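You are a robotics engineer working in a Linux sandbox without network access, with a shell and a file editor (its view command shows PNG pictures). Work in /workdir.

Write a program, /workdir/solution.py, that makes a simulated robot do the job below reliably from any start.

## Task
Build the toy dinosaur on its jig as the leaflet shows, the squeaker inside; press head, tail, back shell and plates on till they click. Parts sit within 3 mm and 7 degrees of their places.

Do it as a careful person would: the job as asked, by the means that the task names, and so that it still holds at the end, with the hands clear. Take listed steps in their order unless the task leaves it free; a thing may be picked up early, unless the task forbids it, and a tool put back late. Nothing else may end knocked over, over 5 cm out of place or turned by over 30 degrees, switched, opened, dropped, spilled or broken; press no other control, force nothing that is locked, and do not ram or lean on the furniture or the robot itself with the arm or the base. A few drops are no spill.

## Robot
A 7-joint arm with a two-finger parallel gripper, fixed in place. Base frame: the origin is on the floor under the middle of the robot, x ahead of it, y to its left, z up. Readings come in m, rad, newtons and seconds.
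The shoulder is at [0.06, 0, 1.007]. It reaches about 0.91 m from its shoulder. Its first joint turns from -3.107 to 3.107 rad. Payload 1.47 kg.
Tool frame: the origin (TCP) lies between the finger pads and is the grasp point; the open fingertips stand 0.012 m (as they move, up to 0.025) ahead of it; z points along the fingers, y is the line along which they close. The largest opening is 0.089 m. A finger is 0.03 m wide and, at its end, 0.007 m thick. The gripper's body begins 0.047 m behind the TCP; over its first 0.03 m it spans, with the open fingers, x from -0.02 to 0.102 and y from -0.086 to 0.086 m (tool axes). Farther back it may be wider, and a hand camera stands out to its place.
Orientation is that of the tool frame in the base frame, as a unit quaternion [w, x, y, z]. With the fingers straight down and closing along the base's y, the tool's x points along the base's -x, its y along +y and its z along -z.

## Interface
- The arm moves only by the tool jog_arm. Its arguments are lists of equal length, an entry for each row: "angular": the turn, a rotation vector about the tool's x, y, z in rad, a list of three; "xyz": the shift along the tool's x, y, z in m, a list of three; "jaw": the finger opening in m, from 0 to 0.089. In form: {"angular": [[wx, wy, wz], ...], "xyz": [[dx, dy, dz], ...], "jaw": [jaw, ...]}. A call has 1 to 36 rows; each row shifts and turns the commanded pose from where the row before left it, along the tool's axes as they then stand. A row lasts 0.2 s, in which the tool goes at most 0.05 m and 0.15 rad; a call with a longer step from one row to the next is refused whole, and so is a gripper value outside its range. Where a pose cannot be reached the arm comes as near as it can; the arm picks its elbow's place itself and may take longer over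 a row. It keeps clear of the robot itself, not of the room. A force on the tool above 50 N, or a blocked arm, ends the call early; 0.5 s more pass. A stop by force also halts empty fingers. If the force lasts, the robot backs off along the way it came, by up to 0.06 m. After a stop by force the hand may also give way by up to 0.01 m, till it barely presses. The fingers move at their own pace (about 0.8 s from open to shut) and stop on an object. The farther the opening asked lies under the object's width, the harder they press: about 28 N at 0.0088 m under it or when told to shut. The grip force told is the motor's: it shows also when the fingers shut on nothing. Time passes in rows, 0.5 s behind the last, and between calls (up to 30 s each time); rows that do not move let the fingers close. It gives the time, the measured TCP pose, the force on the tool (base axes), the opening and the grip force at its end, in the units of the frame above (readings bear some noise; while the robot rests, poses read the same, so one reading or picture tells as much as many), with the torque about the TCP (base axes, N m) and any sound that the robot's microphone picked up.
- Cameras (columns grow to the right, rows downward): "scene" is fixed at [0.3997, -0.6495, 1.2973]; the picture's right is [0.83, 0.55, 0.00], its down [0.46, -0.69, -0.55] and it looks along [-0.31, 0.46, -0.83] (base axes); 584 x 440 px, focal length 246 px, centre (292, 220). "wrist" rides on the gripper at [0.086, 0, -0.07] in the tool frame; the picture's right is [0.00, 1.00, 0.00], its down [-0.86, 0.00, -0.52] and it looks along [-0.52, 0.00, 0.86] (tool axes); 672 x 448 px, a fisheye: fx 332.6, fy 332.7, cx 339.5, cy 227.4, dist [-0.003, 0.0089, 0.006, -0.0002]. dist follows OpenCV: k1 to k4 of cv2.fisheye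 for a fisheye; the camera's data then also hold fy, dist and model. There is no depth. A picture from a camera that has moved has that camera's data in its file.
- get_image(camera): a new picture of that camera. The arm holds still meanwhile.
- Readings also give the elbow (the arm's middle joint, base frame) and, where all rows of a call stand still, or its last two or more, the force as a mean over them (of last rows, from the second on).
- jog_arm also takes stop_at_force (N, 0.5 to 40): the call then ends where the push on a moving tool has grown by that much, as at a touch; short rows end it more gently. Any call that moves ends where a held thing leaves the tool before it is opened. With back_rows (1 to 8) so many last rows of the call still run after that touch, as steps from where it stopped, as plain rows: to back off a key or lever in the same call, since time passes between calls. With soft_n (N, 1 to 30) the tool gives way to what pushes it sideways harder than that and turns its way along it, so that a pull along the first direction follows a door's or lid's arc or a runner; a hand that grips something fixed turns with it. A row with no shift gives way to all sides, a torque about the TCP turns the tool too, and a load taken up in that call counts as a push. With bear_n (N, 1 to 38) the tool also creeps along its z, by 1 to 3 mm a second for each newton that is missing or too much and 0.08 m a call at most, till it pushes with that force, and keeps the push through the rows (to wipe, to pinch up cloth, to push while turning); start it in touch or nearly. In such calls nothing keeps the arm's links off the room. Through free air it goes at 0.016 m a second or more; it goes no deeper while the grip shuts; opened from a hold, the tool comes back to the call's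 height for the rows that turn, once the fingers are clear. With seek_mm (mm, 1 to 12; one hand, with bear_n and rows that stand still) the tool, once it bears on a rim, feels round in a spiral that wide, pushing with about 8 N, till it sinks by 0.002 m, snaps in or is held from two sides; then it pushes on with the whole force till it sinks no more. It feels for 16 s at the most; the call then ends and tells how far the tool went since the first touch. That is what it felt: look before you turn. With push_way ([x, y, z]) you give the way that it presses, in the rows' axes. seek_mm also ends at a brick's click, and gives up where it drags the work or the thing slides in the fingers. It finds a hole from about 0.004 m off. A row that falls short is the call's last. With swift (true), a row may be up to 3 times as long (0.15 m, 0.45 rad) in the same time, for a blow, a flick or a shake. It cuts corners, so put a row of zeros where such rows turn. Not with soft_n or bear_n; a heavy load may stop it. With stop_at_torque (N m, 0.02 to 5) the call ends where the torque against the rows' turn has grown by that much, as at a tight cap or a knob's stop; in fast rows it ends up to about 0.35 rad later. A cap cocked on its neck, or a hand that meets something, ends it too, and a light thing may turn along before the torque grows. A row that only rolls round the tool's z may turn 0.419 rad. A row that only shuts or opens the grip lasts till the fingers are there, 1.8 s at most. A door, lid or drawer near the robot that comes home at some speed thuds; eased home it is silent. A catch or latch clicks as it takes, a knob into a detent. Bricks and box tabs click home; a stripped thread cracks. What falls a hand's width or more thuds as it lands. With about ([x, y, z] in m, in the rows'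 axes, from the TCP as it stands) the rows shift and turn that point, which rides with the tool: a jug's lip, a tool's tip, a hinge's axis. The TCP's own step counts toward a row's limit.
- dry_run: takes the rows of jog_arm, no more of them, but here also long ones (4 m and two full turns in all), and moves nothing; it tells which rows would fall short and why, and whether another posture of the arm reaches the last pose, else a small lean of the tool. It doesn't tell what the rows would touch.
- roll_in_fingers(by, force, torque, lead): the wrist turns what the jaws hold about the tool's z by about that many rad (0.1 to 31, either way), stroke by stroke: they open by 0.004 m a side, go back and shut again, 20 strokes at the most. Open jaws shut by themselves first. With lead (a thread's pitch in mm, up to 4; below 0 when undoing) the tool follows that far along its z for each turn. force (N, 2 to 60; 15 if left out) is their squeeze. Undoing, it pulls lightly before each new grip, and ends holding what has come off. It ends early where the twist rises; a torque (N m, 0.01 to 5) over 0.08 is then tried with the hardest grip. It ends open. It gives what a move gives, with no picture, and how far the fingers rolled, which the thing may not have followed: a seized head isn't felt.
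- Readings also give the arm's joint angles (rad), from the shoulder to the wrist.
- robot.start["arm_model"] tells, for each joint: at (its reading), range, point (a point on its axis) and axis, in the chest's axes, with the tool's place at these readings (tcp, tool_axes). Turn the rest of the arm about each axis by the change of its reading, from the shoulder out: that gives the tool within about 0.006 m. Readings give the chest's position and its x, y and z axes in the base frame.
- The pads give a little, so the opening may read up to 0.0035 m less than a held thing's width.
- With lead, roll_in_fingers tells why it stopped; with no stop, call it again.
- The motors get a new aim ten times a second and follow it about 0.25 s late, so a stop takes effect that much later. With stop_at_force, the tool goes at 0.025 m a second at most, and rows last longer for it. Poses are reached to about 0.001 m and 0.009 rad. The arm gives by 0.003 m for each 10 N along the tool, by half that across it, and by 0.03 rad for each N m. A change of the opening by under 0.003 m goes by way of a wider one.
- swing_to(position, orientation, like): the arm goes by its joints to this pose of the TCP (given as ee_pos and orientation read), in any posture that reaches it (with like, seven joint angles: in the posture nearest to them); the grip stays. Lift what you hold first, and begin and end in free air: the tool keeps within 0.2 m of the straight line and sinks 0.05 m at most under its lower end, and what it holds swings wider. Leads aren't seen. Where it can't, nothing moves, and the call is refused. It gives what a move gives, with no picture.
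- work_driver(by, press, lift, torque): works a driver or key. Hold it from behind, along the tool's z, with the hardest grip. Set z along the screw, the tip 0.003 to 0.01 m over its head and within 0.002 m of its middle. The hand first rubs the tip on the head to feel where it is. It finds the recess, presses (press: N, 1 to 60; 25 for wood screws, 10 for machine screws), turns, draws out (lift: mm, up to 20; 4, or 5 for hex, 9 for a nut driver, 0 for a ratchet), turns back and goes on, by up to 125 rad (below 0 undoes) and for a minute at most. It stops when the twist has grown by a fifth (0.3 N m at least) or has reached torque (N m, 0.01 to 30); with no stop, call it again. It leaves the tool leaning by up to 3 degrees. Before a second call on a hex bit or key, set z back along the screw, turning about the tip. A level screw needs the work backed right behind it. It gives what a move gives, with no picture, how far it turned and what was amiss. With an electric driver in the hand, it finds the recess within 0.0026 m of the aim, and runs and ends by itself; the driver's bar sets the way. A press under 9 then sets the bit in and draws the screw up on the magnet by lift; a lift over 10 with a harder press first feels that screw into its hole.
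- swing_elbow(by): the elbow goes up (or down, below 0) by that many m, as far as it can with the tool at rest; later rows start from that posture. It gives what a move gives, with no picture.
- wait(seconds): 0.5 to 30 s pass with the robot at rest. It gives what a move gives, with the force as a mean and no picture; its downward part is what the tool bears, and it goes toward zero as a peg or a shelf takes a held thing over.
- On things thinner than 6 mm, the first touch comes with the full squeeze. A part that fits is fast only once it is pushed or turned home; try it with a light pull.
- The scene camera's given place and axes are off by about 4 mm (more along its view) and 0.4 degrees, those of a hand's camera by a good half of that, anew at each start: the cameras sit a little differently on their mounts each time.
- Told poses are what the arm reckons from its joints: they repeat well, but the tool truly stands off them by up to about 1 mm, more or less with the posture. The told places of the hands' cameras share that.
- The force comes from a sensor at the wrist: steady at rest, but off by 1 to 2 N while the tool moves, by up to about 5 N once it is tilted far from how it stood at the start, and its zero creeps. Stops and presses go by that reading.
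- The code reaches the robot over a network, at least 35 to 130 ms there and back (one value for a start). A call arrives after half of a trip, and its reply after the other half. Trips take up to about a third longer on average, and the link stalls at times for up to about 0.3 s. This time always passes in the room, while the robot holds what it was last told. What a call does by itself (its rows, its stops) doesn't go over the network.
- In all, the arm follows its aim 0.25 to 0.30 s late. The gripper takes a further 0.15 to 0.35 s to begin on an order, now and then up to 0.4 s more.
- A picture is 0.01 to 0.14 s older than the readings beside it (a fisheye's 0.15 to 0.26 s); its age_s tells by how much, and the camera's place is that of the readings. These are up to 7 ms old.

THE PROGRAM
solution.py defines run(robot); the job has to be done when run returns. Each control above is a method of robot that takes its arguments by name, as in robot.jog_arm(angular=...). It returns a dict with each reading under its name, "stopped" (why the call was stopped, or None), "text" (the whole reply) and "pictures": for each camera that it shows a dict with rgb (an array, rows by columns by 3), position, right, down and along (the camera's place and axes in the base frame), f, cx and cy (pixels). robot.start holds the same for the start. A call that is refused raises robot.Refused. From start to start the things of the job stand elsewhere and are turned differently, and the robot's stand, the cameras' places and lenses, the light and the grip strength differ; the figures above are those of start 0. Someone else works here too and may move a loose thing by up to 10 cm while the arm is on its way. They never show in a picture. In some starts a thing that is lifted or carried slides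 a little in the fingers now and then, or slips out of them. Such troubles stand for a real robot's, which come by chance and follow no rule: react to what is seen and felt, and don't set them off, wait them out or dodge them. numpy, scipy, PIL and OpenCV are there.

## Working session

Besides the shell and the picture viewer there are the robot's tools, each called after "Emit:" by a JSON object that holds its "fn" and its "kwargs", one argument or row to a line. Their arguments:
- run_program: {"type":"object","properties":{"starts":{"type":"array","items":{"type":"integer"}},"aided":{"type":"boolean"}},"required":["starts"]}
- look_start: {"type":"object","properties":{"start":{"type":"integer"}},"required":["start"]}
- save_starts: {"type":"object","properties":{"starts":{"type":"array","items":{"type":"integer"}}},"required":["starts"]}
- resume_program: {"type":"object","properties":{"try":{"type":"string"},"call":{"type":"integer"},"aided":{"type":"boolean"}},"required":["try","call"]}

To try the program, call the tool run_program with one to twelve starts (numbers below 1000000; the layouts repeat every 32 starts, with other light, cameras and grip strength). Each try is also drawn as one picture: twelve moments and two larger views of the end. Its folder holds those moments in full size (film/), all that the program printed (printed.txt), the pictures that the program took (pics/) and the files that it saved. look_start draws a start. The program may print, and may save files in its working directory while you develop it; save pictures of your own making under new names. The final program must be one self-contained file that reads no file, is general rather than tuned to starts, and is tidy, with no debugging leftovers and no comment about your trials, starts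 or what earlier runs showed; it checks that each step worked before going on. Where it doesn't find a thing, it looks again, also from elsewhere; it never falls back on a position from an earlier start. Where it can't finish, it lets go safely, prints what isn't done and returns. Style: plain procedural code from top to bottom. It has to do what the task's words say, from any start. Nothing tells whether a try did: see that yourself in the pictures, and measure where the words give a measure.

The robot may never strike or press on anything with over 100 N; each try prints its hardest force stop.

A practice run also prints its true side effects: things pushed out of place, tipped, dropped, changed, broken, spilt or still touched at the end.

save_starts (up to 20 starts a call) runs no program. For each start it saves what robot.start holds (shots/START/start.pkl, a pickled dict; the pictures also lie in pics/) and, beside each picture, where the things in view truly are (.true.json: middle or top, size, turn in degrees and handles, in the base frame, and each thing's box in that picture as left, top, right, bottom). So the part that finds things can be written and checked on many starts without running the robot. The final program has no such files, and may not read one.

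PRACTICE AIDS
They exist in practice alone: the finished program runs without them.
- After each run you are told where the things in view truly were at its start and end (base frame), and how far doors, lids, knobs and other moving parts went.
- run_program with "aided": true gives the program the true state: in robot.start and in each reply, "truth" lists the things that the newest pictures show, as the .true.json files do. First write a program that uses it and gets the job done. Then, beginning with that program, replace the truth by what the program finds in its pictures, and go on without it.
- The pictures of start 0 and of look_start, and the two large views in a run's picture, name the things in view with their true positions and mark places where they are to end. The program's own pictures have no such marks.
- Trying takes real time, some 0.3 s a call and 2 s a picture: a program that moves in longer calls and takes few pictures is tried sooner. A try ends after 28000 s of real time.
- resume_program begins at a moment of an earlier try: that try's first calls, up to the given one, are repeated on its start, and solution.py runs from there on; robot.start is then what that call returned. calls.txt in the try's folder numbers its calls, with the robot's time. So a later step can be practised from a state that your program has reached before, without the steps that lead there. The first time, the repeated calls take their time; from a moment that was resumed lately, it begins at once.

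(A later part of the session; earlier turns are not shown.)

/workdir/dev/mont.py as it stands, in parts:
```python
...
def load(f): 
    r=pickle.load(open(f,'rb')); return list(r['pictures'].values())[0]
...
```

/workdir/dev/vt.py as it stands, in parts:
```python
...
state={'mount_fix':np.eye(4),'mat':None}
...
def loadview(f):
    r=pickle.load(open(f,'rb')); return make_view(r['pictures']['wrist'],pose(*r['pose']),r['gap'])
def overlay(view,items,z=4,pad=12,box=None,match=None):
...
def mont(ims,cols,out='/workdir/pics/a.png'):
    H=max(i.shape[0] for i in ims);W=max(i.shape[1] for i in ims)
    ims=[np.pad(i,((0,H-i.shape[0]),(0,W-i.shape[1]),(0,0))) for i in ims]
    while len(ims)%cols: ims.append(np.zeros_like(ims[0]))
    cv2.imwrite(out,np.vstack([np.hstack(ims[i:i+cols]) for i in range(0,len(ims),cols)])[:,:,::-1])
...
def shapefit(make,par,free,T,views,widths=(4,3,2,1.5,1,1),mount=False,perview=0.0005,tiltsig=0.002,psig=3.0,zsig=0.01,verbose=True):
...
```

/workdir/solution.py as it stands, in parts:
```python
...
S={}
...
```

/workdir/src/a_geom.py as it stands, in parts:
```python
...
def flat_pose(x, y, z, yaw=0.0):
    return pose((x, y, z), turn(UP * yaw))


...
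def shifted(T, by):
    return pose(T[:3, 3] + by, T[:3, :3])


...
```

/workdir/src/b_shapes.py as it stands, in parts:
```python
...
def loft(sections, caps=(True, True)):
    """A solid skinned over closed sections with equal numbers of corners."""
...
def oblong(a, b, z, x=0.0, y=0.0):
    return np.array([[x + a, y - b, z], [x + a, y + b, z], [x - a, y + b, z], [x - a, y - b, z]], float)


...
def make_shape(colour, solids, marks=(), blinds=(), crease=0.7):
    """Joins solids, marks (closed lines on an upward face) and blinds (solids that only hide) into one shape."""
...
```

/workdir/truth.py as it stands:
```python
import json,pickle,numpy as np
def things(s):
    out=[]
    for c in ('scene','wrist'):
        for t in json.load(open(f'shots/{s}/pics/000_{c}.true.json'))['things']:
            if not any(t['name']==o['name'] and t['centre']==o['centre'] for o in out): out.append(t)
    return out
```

Emit:
{"fn": "run_program", "kwargs": {
  "starts": [12]
}}

```text
start 12: the program ran to its end; ended at 90 s after 59 calls; force stops 0; side effects: none; picture: runs/006_start12/film.png
truly, at the start (base frame, m): figure jig middle [0.46, -0.145, 0.75], turned -90.0 degrees; cream belly shell middle [0.313, 0.175, 0.759], turned 78.0 degrees; dinosaur leg middle [0.544, -0.316, 0.76], turned -120.0 degrees; dinosaur leg middle [0.337, -0.137, 0.754], turned -136.0 degrees; dinosaur leg middle [0.603, -0.276, 0.754], turned -61.0 degrees; dinosaur leg middle [0.416, -0.412, 0.76], turned -79.0 degrees; black squeaker middle [0.636, -0.399, 0.752], turned 87.0 degrees; dinosaur head middle [0.321, -0.078, 0.755], turned 9.0 degrees; dinosaur tail middle [0.636, 0.15, 0.755], turned -102.0 degrees; teal back shell middle [0.486, 0.256, 0.765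], turned -157.0 degrees; small red back plate middle [0.621, -0.211, 0.754], turned -127.0 degrees; medium red back plate middle [0.554, -0.259, 0.758], turned -92.0 degrees; large red back plate middle [0.518, -0.405, 0.769], turned -90.0 degrees; medium red back plate middle [0.474, -0.46, 0.764], turned 38.0 degrees; small red back plate middle [0.501, -0.588, 0.754], turned 142.0 degrees; white parts board middle [0.46, -0.405, 0.749], turned -90.0 degrees
truly, at the end (base frame, m): figure jig middle [0.46, -0.145, 0.75], turned -90.0 degrees; cream belly shell middle [0.313, 0.175, 0.759], turned 78.0 degrees; dinosaur leg middle [0.544, -0.316, 0.76], turned -120.0 degrees; dinosaur leg middle [0.337, -0.137, 0.754], turned -136.0 degrees; dinosaur leg middle [0.603, -0.276, 0.754], turned -61.0 degrees; black squeaker middle [0.636, -0.399, 0.752], turned 87.0 degrees; dinosaur head middle [0.321, -0.078, 0.755], turned 9.0 degrees; dinosaur tail middle [0.636, 0.15, 0.755], turned -102.0 degrees; teal back shell middle [0.486, 0.256, 0.765], turned -157.0 degrees; medium red back plate middle [0.554, -0.259, 0.758], turned -92.0 degrees
sked; the commanded pose now lies on the row's line, as far along as the tool got
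    [0.33, -0.25, 0.7655] [0.0, 0.4, 0.2] [-0.02, 0.35, 0.18]
stopped stopped in row 13: the force on the tool changed by as much as was asked; the commanded pose now lies on the row's line, as far along as the tool got
gap 0.0 0.0 z [0.3297, -0.2495, 0.7644] [0.2, 0.5, 0.7] stopped in row 13: the force on the tool changed by as much as was asked; the commanded pose now lies on the row's line, as far along as the tool got
    [0.3296, -0.2496, 0.7644] [0.1, 0.5, 0.1] [0.13, 0.49, 0.3]
time_s: 58.6
ee_pos: [0.3296, -0.2496, 0.7644]
orientation: [0.001, 1.0, 0.0, -0.001]
force: [0.1, 0.5, 0.1]
mean force: [0.13, 0.49, 0.3]
wrist_torque: [-0.06, 0.02, 0.01]
finger_gap: 0.0
finger_force: 17.3
joint angles: [-0.246, 0.115, -0.48, 2.621, 0.124, 0.421, -0.836]
elbow: [0.1321, -0.0431, 1.2931]
chest position: [-0.0001, -0.0001, 1.007]
chest axes: [[1.0, 0.0, 0.0], [0.0, 1.0, 0.0], [0.0, 0.0, 1.0]]
move err mm [-0.5 -0.7 -0.2] ang [-0.004 -0.004  0.   ] t 60.2 F [0.2, 0.4, 0.0] gap 0.0 17.8 [-0.3 -0.2 -0.5  2.6 -0.1  0.7 -0.7]
[0, 0, 0] [ 0.   0.1 -0.2] 61.2
[0, 0, 0] [0.  0.  0.1] 62.2
[0.0005, 0, 0] [1.4 0.4 0. ] 63.2
[0.0005, 0, 0] [ 0.  -0.1  0.1] 64.3
[-0.0005, 0, 0] [ 0.   0.  -0.1] 65.3
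[0, 0.0003, 0] [0. 0. 0.] 66.3
[0, 0.0003, 0] [-0.9  0.6  0.2] 67.3
[0, -0.001, 0] [ 0.2 -1.4 -0.2] 68.3
[0, 0, 0.0005] [0.1 0.  1.2] 69.4
[0, 0, -0.001] [ 0.  -0.2 -1.2] 70.4
[0.002, 0.002, 0] [1.9 2.9 0.2] 71.4
[0, 0, 0] [-0.1 -0.1  0. ] 72.4
[0.0517 0.6489 1.4567]
move err mm [ 0.6  0.4 -0.3] ang [0.004 0.002 0.   ] t 75.3 F [0.9, 0.5, 0.2] gap 0.0 17.1 [-0.1 -0.6  0.   2.2  0.   1.6 -0. ]
move err mm [ -0.3 -13.7  -1.5] ang [-0.004 -0.001  0.008] t 79.7 F [0.3, 0.3, 0.2] gap 0.0888 0.1 [ 1.1  0.7  0.8  0.4 -0.6  2.1  2. ]
move err mm [  0.2 -12.9  -2.2] ang [-0.004 -0.001  0.01 ] t 81.4 F [0.1, 0.4, 0.1] gap 0.0304 0.0 [ 1.1  0.7  0.8  0.4 -0.6  2.1  2. ]
move err mm [ -0.8 -10.9  -3.1] ang [-1.000e-03 -8.000e-03 -1.145e+00] t 83.5 F [0.2, 0.3, 0.1] gap 0.0304 0.1 [ 1.1  0.7  0.7  0.4 -0.5  2.1  1.6]
move err mm [-1.  -9.9 -4.2] ang [ 0.008 -0.005 -1.901] t 85.9 F [0.3, 0.1, 0.2] gap 0.0304 0.1 [ 1.3  0.6  0.   0.5 -0.   2.   0.7]
move err mm [-1.5 -7.6 -3.8] ang [ 0.008 -0.009 -1.266] t 88.0 F [0.2, 0.2, 0.0] gap 0.0888 0.0 [ 1.3  0.7  0.1  0.4 -0.   2.1  0. ]
move err mm [-1.4 -7.2 -4.2] ang [ 0.011 -0.008 -1.003] t 89.8 F [0.3, 0.2, -0.1] gap 0.0 17.8 [ 1.3  0.7  0.1  0.4 -0.1  2.1 -0.2]
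```

```bash
cd /workdir; grep -v '^stopped' runs/006_start12/printed.txt | head -18 | cut -c1-110; python3 - <<'E'
exec(open('/workdir/dev/vt.py').read())
D='/workdir/runs/006_start12/'
ims=[]
for k in (0,1,2,5):
    r=pickle.load(open(D+f'side_{k}.pkl','rb')); im=r['pictures']['scene']['rgb']
    ims.append(cv2.resize(im[:270,150:450],None,fx=1.6,fy=1.6,interpolation=cv2.INTER_CUBIC))
for g in (89,58,20,0):
    r=pickle.load(open(D+f'gap_{g:03d}.pkl','rb')); im=r['pictures']['wrist']['rgb']
    im=(255*(im/255.)**0.6).astype(np.uint8)
    ims.append(cv2.resize(im[200:448,189:489][::-1,::-1],None,fx=1.6,fy=1.6,interpolation=cv2.INTER_CUBIC))
mont(ims,4)
E
```

```text
move err mm [-0.1  0.1  0.9] ang [-0.002 -0.002  0.   ] t 6.8 F [0.0, 0.1, 0.2] gap 0.0888 0.0 [-0.3 -0.3 -0.4
gap 0.089 0.0888 z [0.3296, -0.2504, 0.7523] [0.0, 0.3, 0.8] stopped in row 19: the force on the tool changed 
    [0.3296, -0.2504, 0.7523] [0.1, 0.3, 0.4] [-0.03, 0.3, 0.53]
gap 0.07 0.0699 z [0.3302, -0.2503, 0.7589] [0.0, 0.2, 0.6] stopped in row 16: the force on the tool changed b
    [0.3301, -0.2502, 0.7589] [0.2, 0.0, 0.4] [0.21, 0.06, 0.42]
gap 0.058 0.058 z [0.3299, -0.2503, 0.7616] [-0.4, 0.0, 0.6] stopped in row 14: the force on the tool changed 
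    [0.33, -0.2503, 0.7616] [-0.3, -0.2, 0.2] [-0.27, -0.16, 0.33]
gap 0.04 0.04 z [0.3298, -0.2493, 0.7644] [-0.1, 0.0, 0.7] stopped in row 12: the force on the tool changed by
    [0.3298, -0.2493, 0.7644] [-0.1, 0.0, 0.4] [-0.07, -0.02, 0.44]
gap 0.03 0.03 z [0.3306, -0.2504, 0.7649] [-0.3, 0.2, 0.7] stopped in row 12: the force on the tool changed by
    [0.3306, -0.2503, 0.7649] [-0.2, 0.2, 0.3] [-0.15, 0.15, 0.3]
gap 0.02 0.02 z [0.33, -0.2503, 0.7653] [0.0, 0.2, 0.7] stopped in row 12: the force on the tool changed by as
    [0.3299, -0.2502, 0.7654] [0.1, 0.1, 0.3] [0.04, 0.19, 0.37]
gap 0.01 0.01 z [0.3298, -0.2498, 0.7654] [0.0, 0.4, 0.2] stopped in row 12: the force on the tool changed by 
    [0.33, -0.25, 0.7655] [0.0, 0.4, 0.2] [-0.02, 0.35, 0.18]
gap 0.0 0.0 z [0.3297, -0.2495, 0.7644] [0.2, 0.5, 0.7] stopped in row 13: the force on the tool changed by as
    [0.3296, -0.2496, 0.7644] [0.1, 0.5, 0.1] [0.13, 0.49, 0.3]
time_s: 58.6
```

View /workdir/pics/a.png

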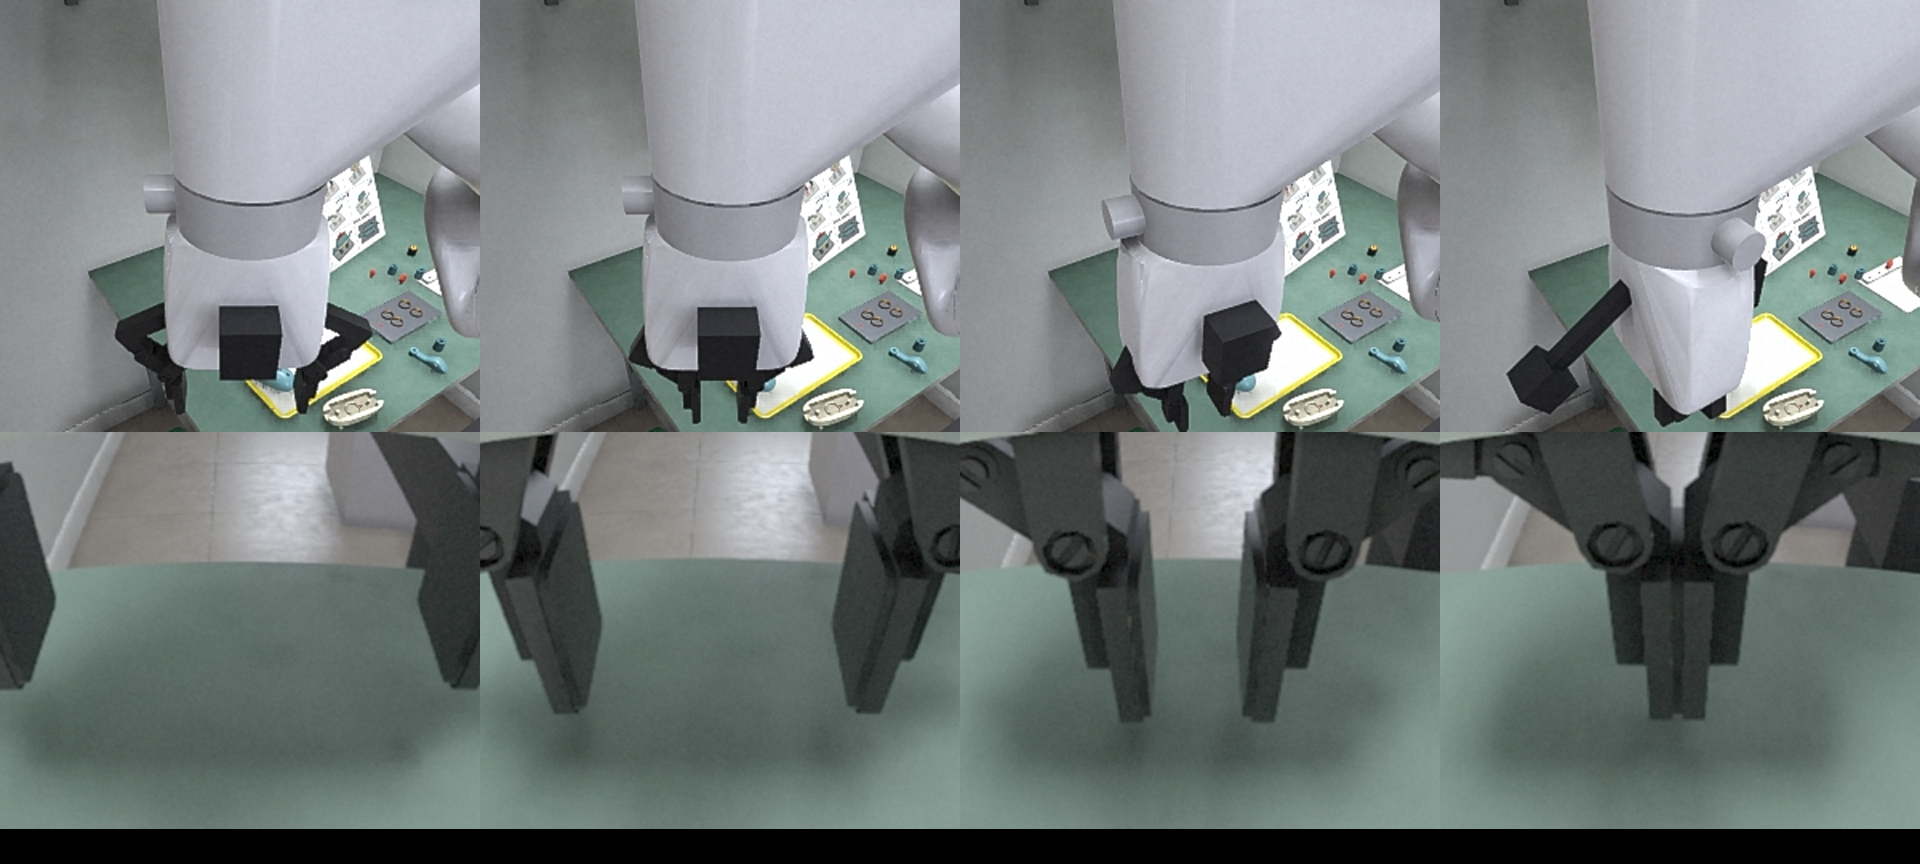

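```bash
cd /workdir
cat > dev/f_board.py <<'E'
exec(open('/workdir/dev/vt.py').read())
state['mount_fix']=pickle.load(open('/workdir/dev/mount2.pkl','rb'))
def V(n,D='005_start2'): return [loadview(f) for f in sorted(glob.glob(f'/workdir/runs/{D}/{n}_*.pkl'))]
def board(p):
    marks=[oblong(p['sa%d'%abs(k)],p['sb'],p['hr']+.05,k*p['sp'],p['ry']) for k in (-2,-1,1,2)]
    return make_shape(None,[loft([oblong(100,85,0),oblong(100,85,p['h'])]),loft([oblong(p['ra'],p['rb'],p['h']+.1,0,p['ry']),oblong(p['ra'],p['rb'],p['hr'],0,p['ry'])])],marks)
par=dict(h=6,hr=18,ra=92,rb=11,ry=58,sp=37,sa1=5.5,sa2=4.5,sb=3)
views=V('large')+V('medium')
T=flat_pose(0.4584,-0.305,0.7393,np.radians(-90))
p,T,dv=shapefit(board,par,list(par),T,views,widths=(8,6,4,3,2,1.5,1,1),perview=0.0005,psig=3,zsig=1e-3)
ims=[overlay(v,[(board(p),shifted(T,d))],z=1.2,box=(520,400)) for v,d in [(views[i],dv[i]) for i in (0,1)]]
state['mount_fix']=np.eye(4)
def leaf(p):
    return make_shape(None,[loft([oblong(p['a'],1.5,0,0,p['y0']),oblong(p['a'],1.5,p['h'],0,p['y1'])])])
views=[loadview('/workdir/runs/004_start22/leaf0.pkl')]+V('leaf','004_start22')
p,T,dv=shapefit(leaf,dict(a=210,y0=-95,y1=60,h=265),['y0','y1','h','a'],flat_pose(0.765,-0.073,0.74,np.radians(-93)),views,widths=(20,14,10,6,4,3,2,1),psig=20,zsig=1e-4,mount=False)
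ims+=[overlay(views[0],[(leaf(p),T)],z=1.2,box=(520,400))]
mont(ims,3)
E
python3 dev/f_board.py
```

```text
pose [ 0.4582 -0.3047  0.7404] -90.0229240536215 0.15491305615395023 med res [0.11 0.2  0.21 0.16 0.18 0.24 0.13 0.23 0.28 0.15 0.16 0.23 0.07 0.17 0.21 0.21 0.27 0.19 0.14 0.18 0.22 0.25 0.15 0.19]
{'h': 5.48, 'hr': 17.82, 'ra': 95.23, 'rb': 11.08, 'ry': 58.2, 'sp': 38.06, 'sa1': 4.44, 'sa2': 5.45, 'sb': 2.93}
dv rms mm [0.51 0.55 0.51]Traceback (most recent call last):
  File "/workdir/dev/f_board.py", line 15, in <module>
    views=[loadview('/workdir/runs/004_start22/leaf0.pkl')]+V('leaf','004_start22')
           ~~~~~~~~^^^^^^^^^^^^^^^^^^^^^^^^^^^^^^^^^^^^^^^
  File "<string>", line 14, in loadview
KeyError: 'pose'
```

View /workdir/pics/a.png

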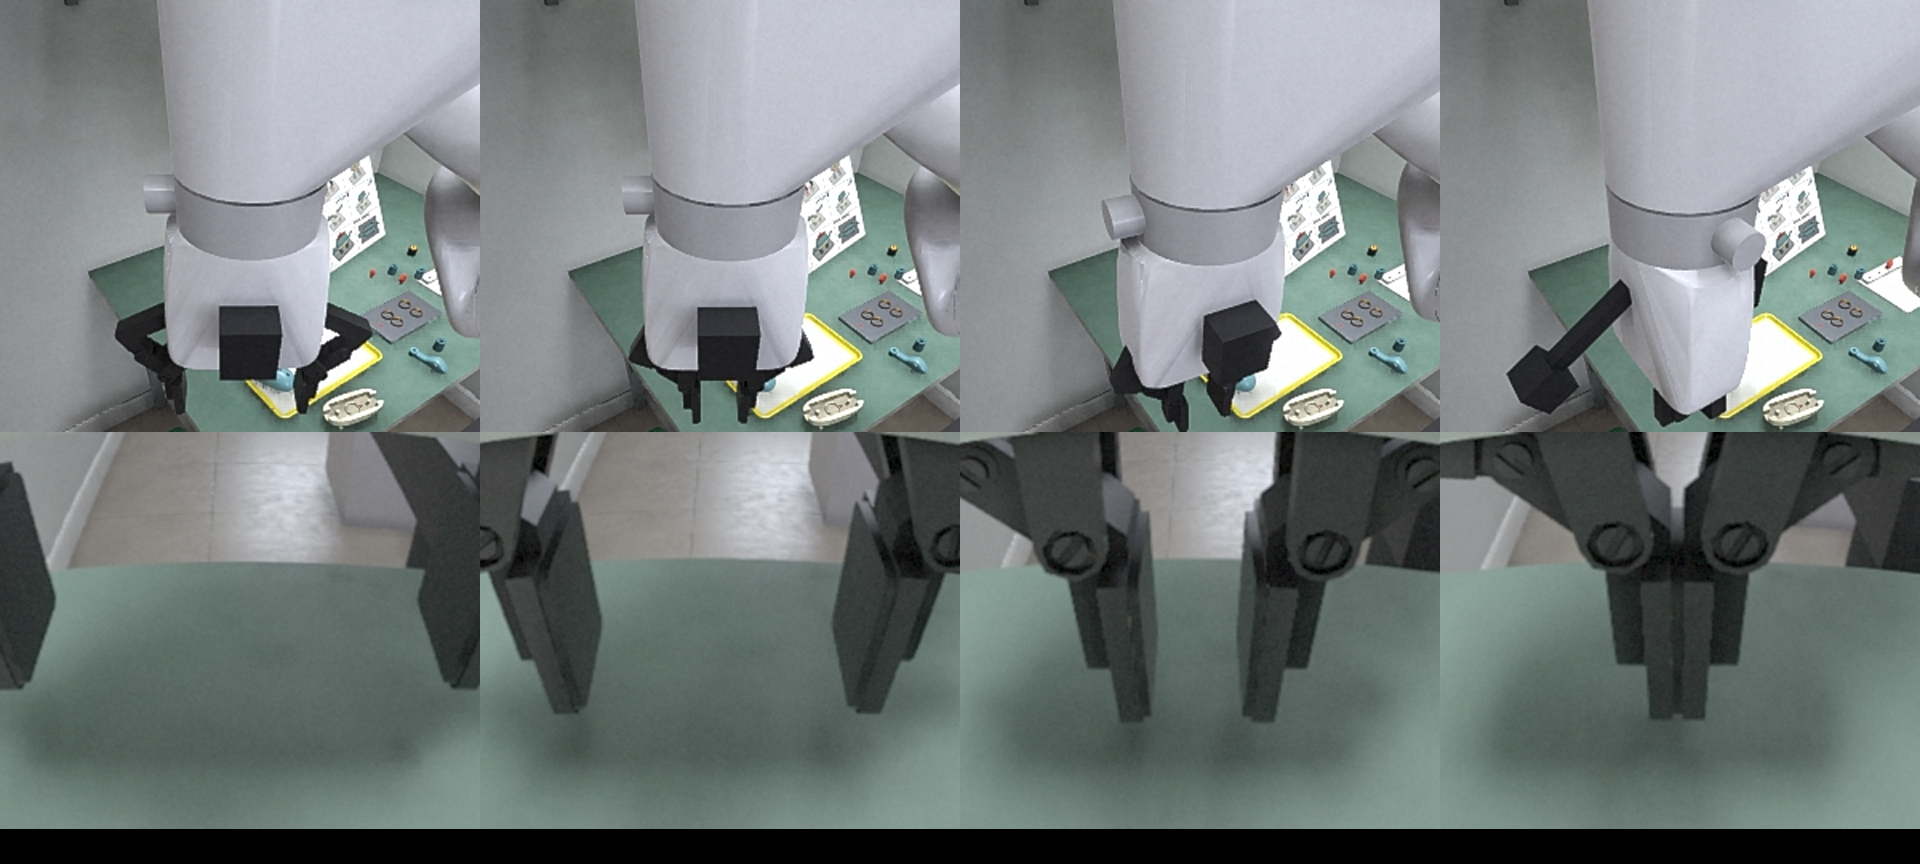

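```bash
cd /workdir; sed -i "s/return make_view(r\['pictures'\]\['wrist'\],pose(\*r\['pose'\]),r\['gap'\])/return make_view(r['pictures']['wrist'],pose(*r['pose']) if 'pose' in r else np.eye(4),r.get('gap',0.089))/" dev/vt.py; sed -i "s/sa1=5.5,sa2=4.5/sa1=4.5,sa2=5.5/; s/z=1.2,box=(520,400)/z=1,box=(520,400)/g" dev/f_board.py; python3 dev/f_board.py
```

```text
pose [ 0.4582 -0.3047  0.7404] -90.02312209488272 0.15471651749034268 med res [0.11 0.2  0.21 0.16 0.2  0.24 0.13 0.22 0.28 0.15 0.16 0.22 0.07 0.17 0.22 0.21 0.28 0.2  0.14 0.18 0.22 0.25 0.14 0.19]
{'h': 5.48, 'hr': 17.82, 'ra': 95.23, 'rb': 11.08, 'ry': 58.2, 'sp': 38.06, 'sa1': 4.44, 'sa2': 5.45, 'sb': 2.93}
dv rms mm [0.51 0.55 0.51]
pose [ 0.776  -0.0759  0.7401] -93.05687765252397 0.37235980097965404 med res [0.15 0.25 0.08 0.19 0.08 0.07 0.09 0.18 0.11 0.12]
{'a': 211.84, 'y0': -109.94, 'y1': 40.9, 'h': 262.1}
dv rms mm [0.75 0.65 0.67]
```

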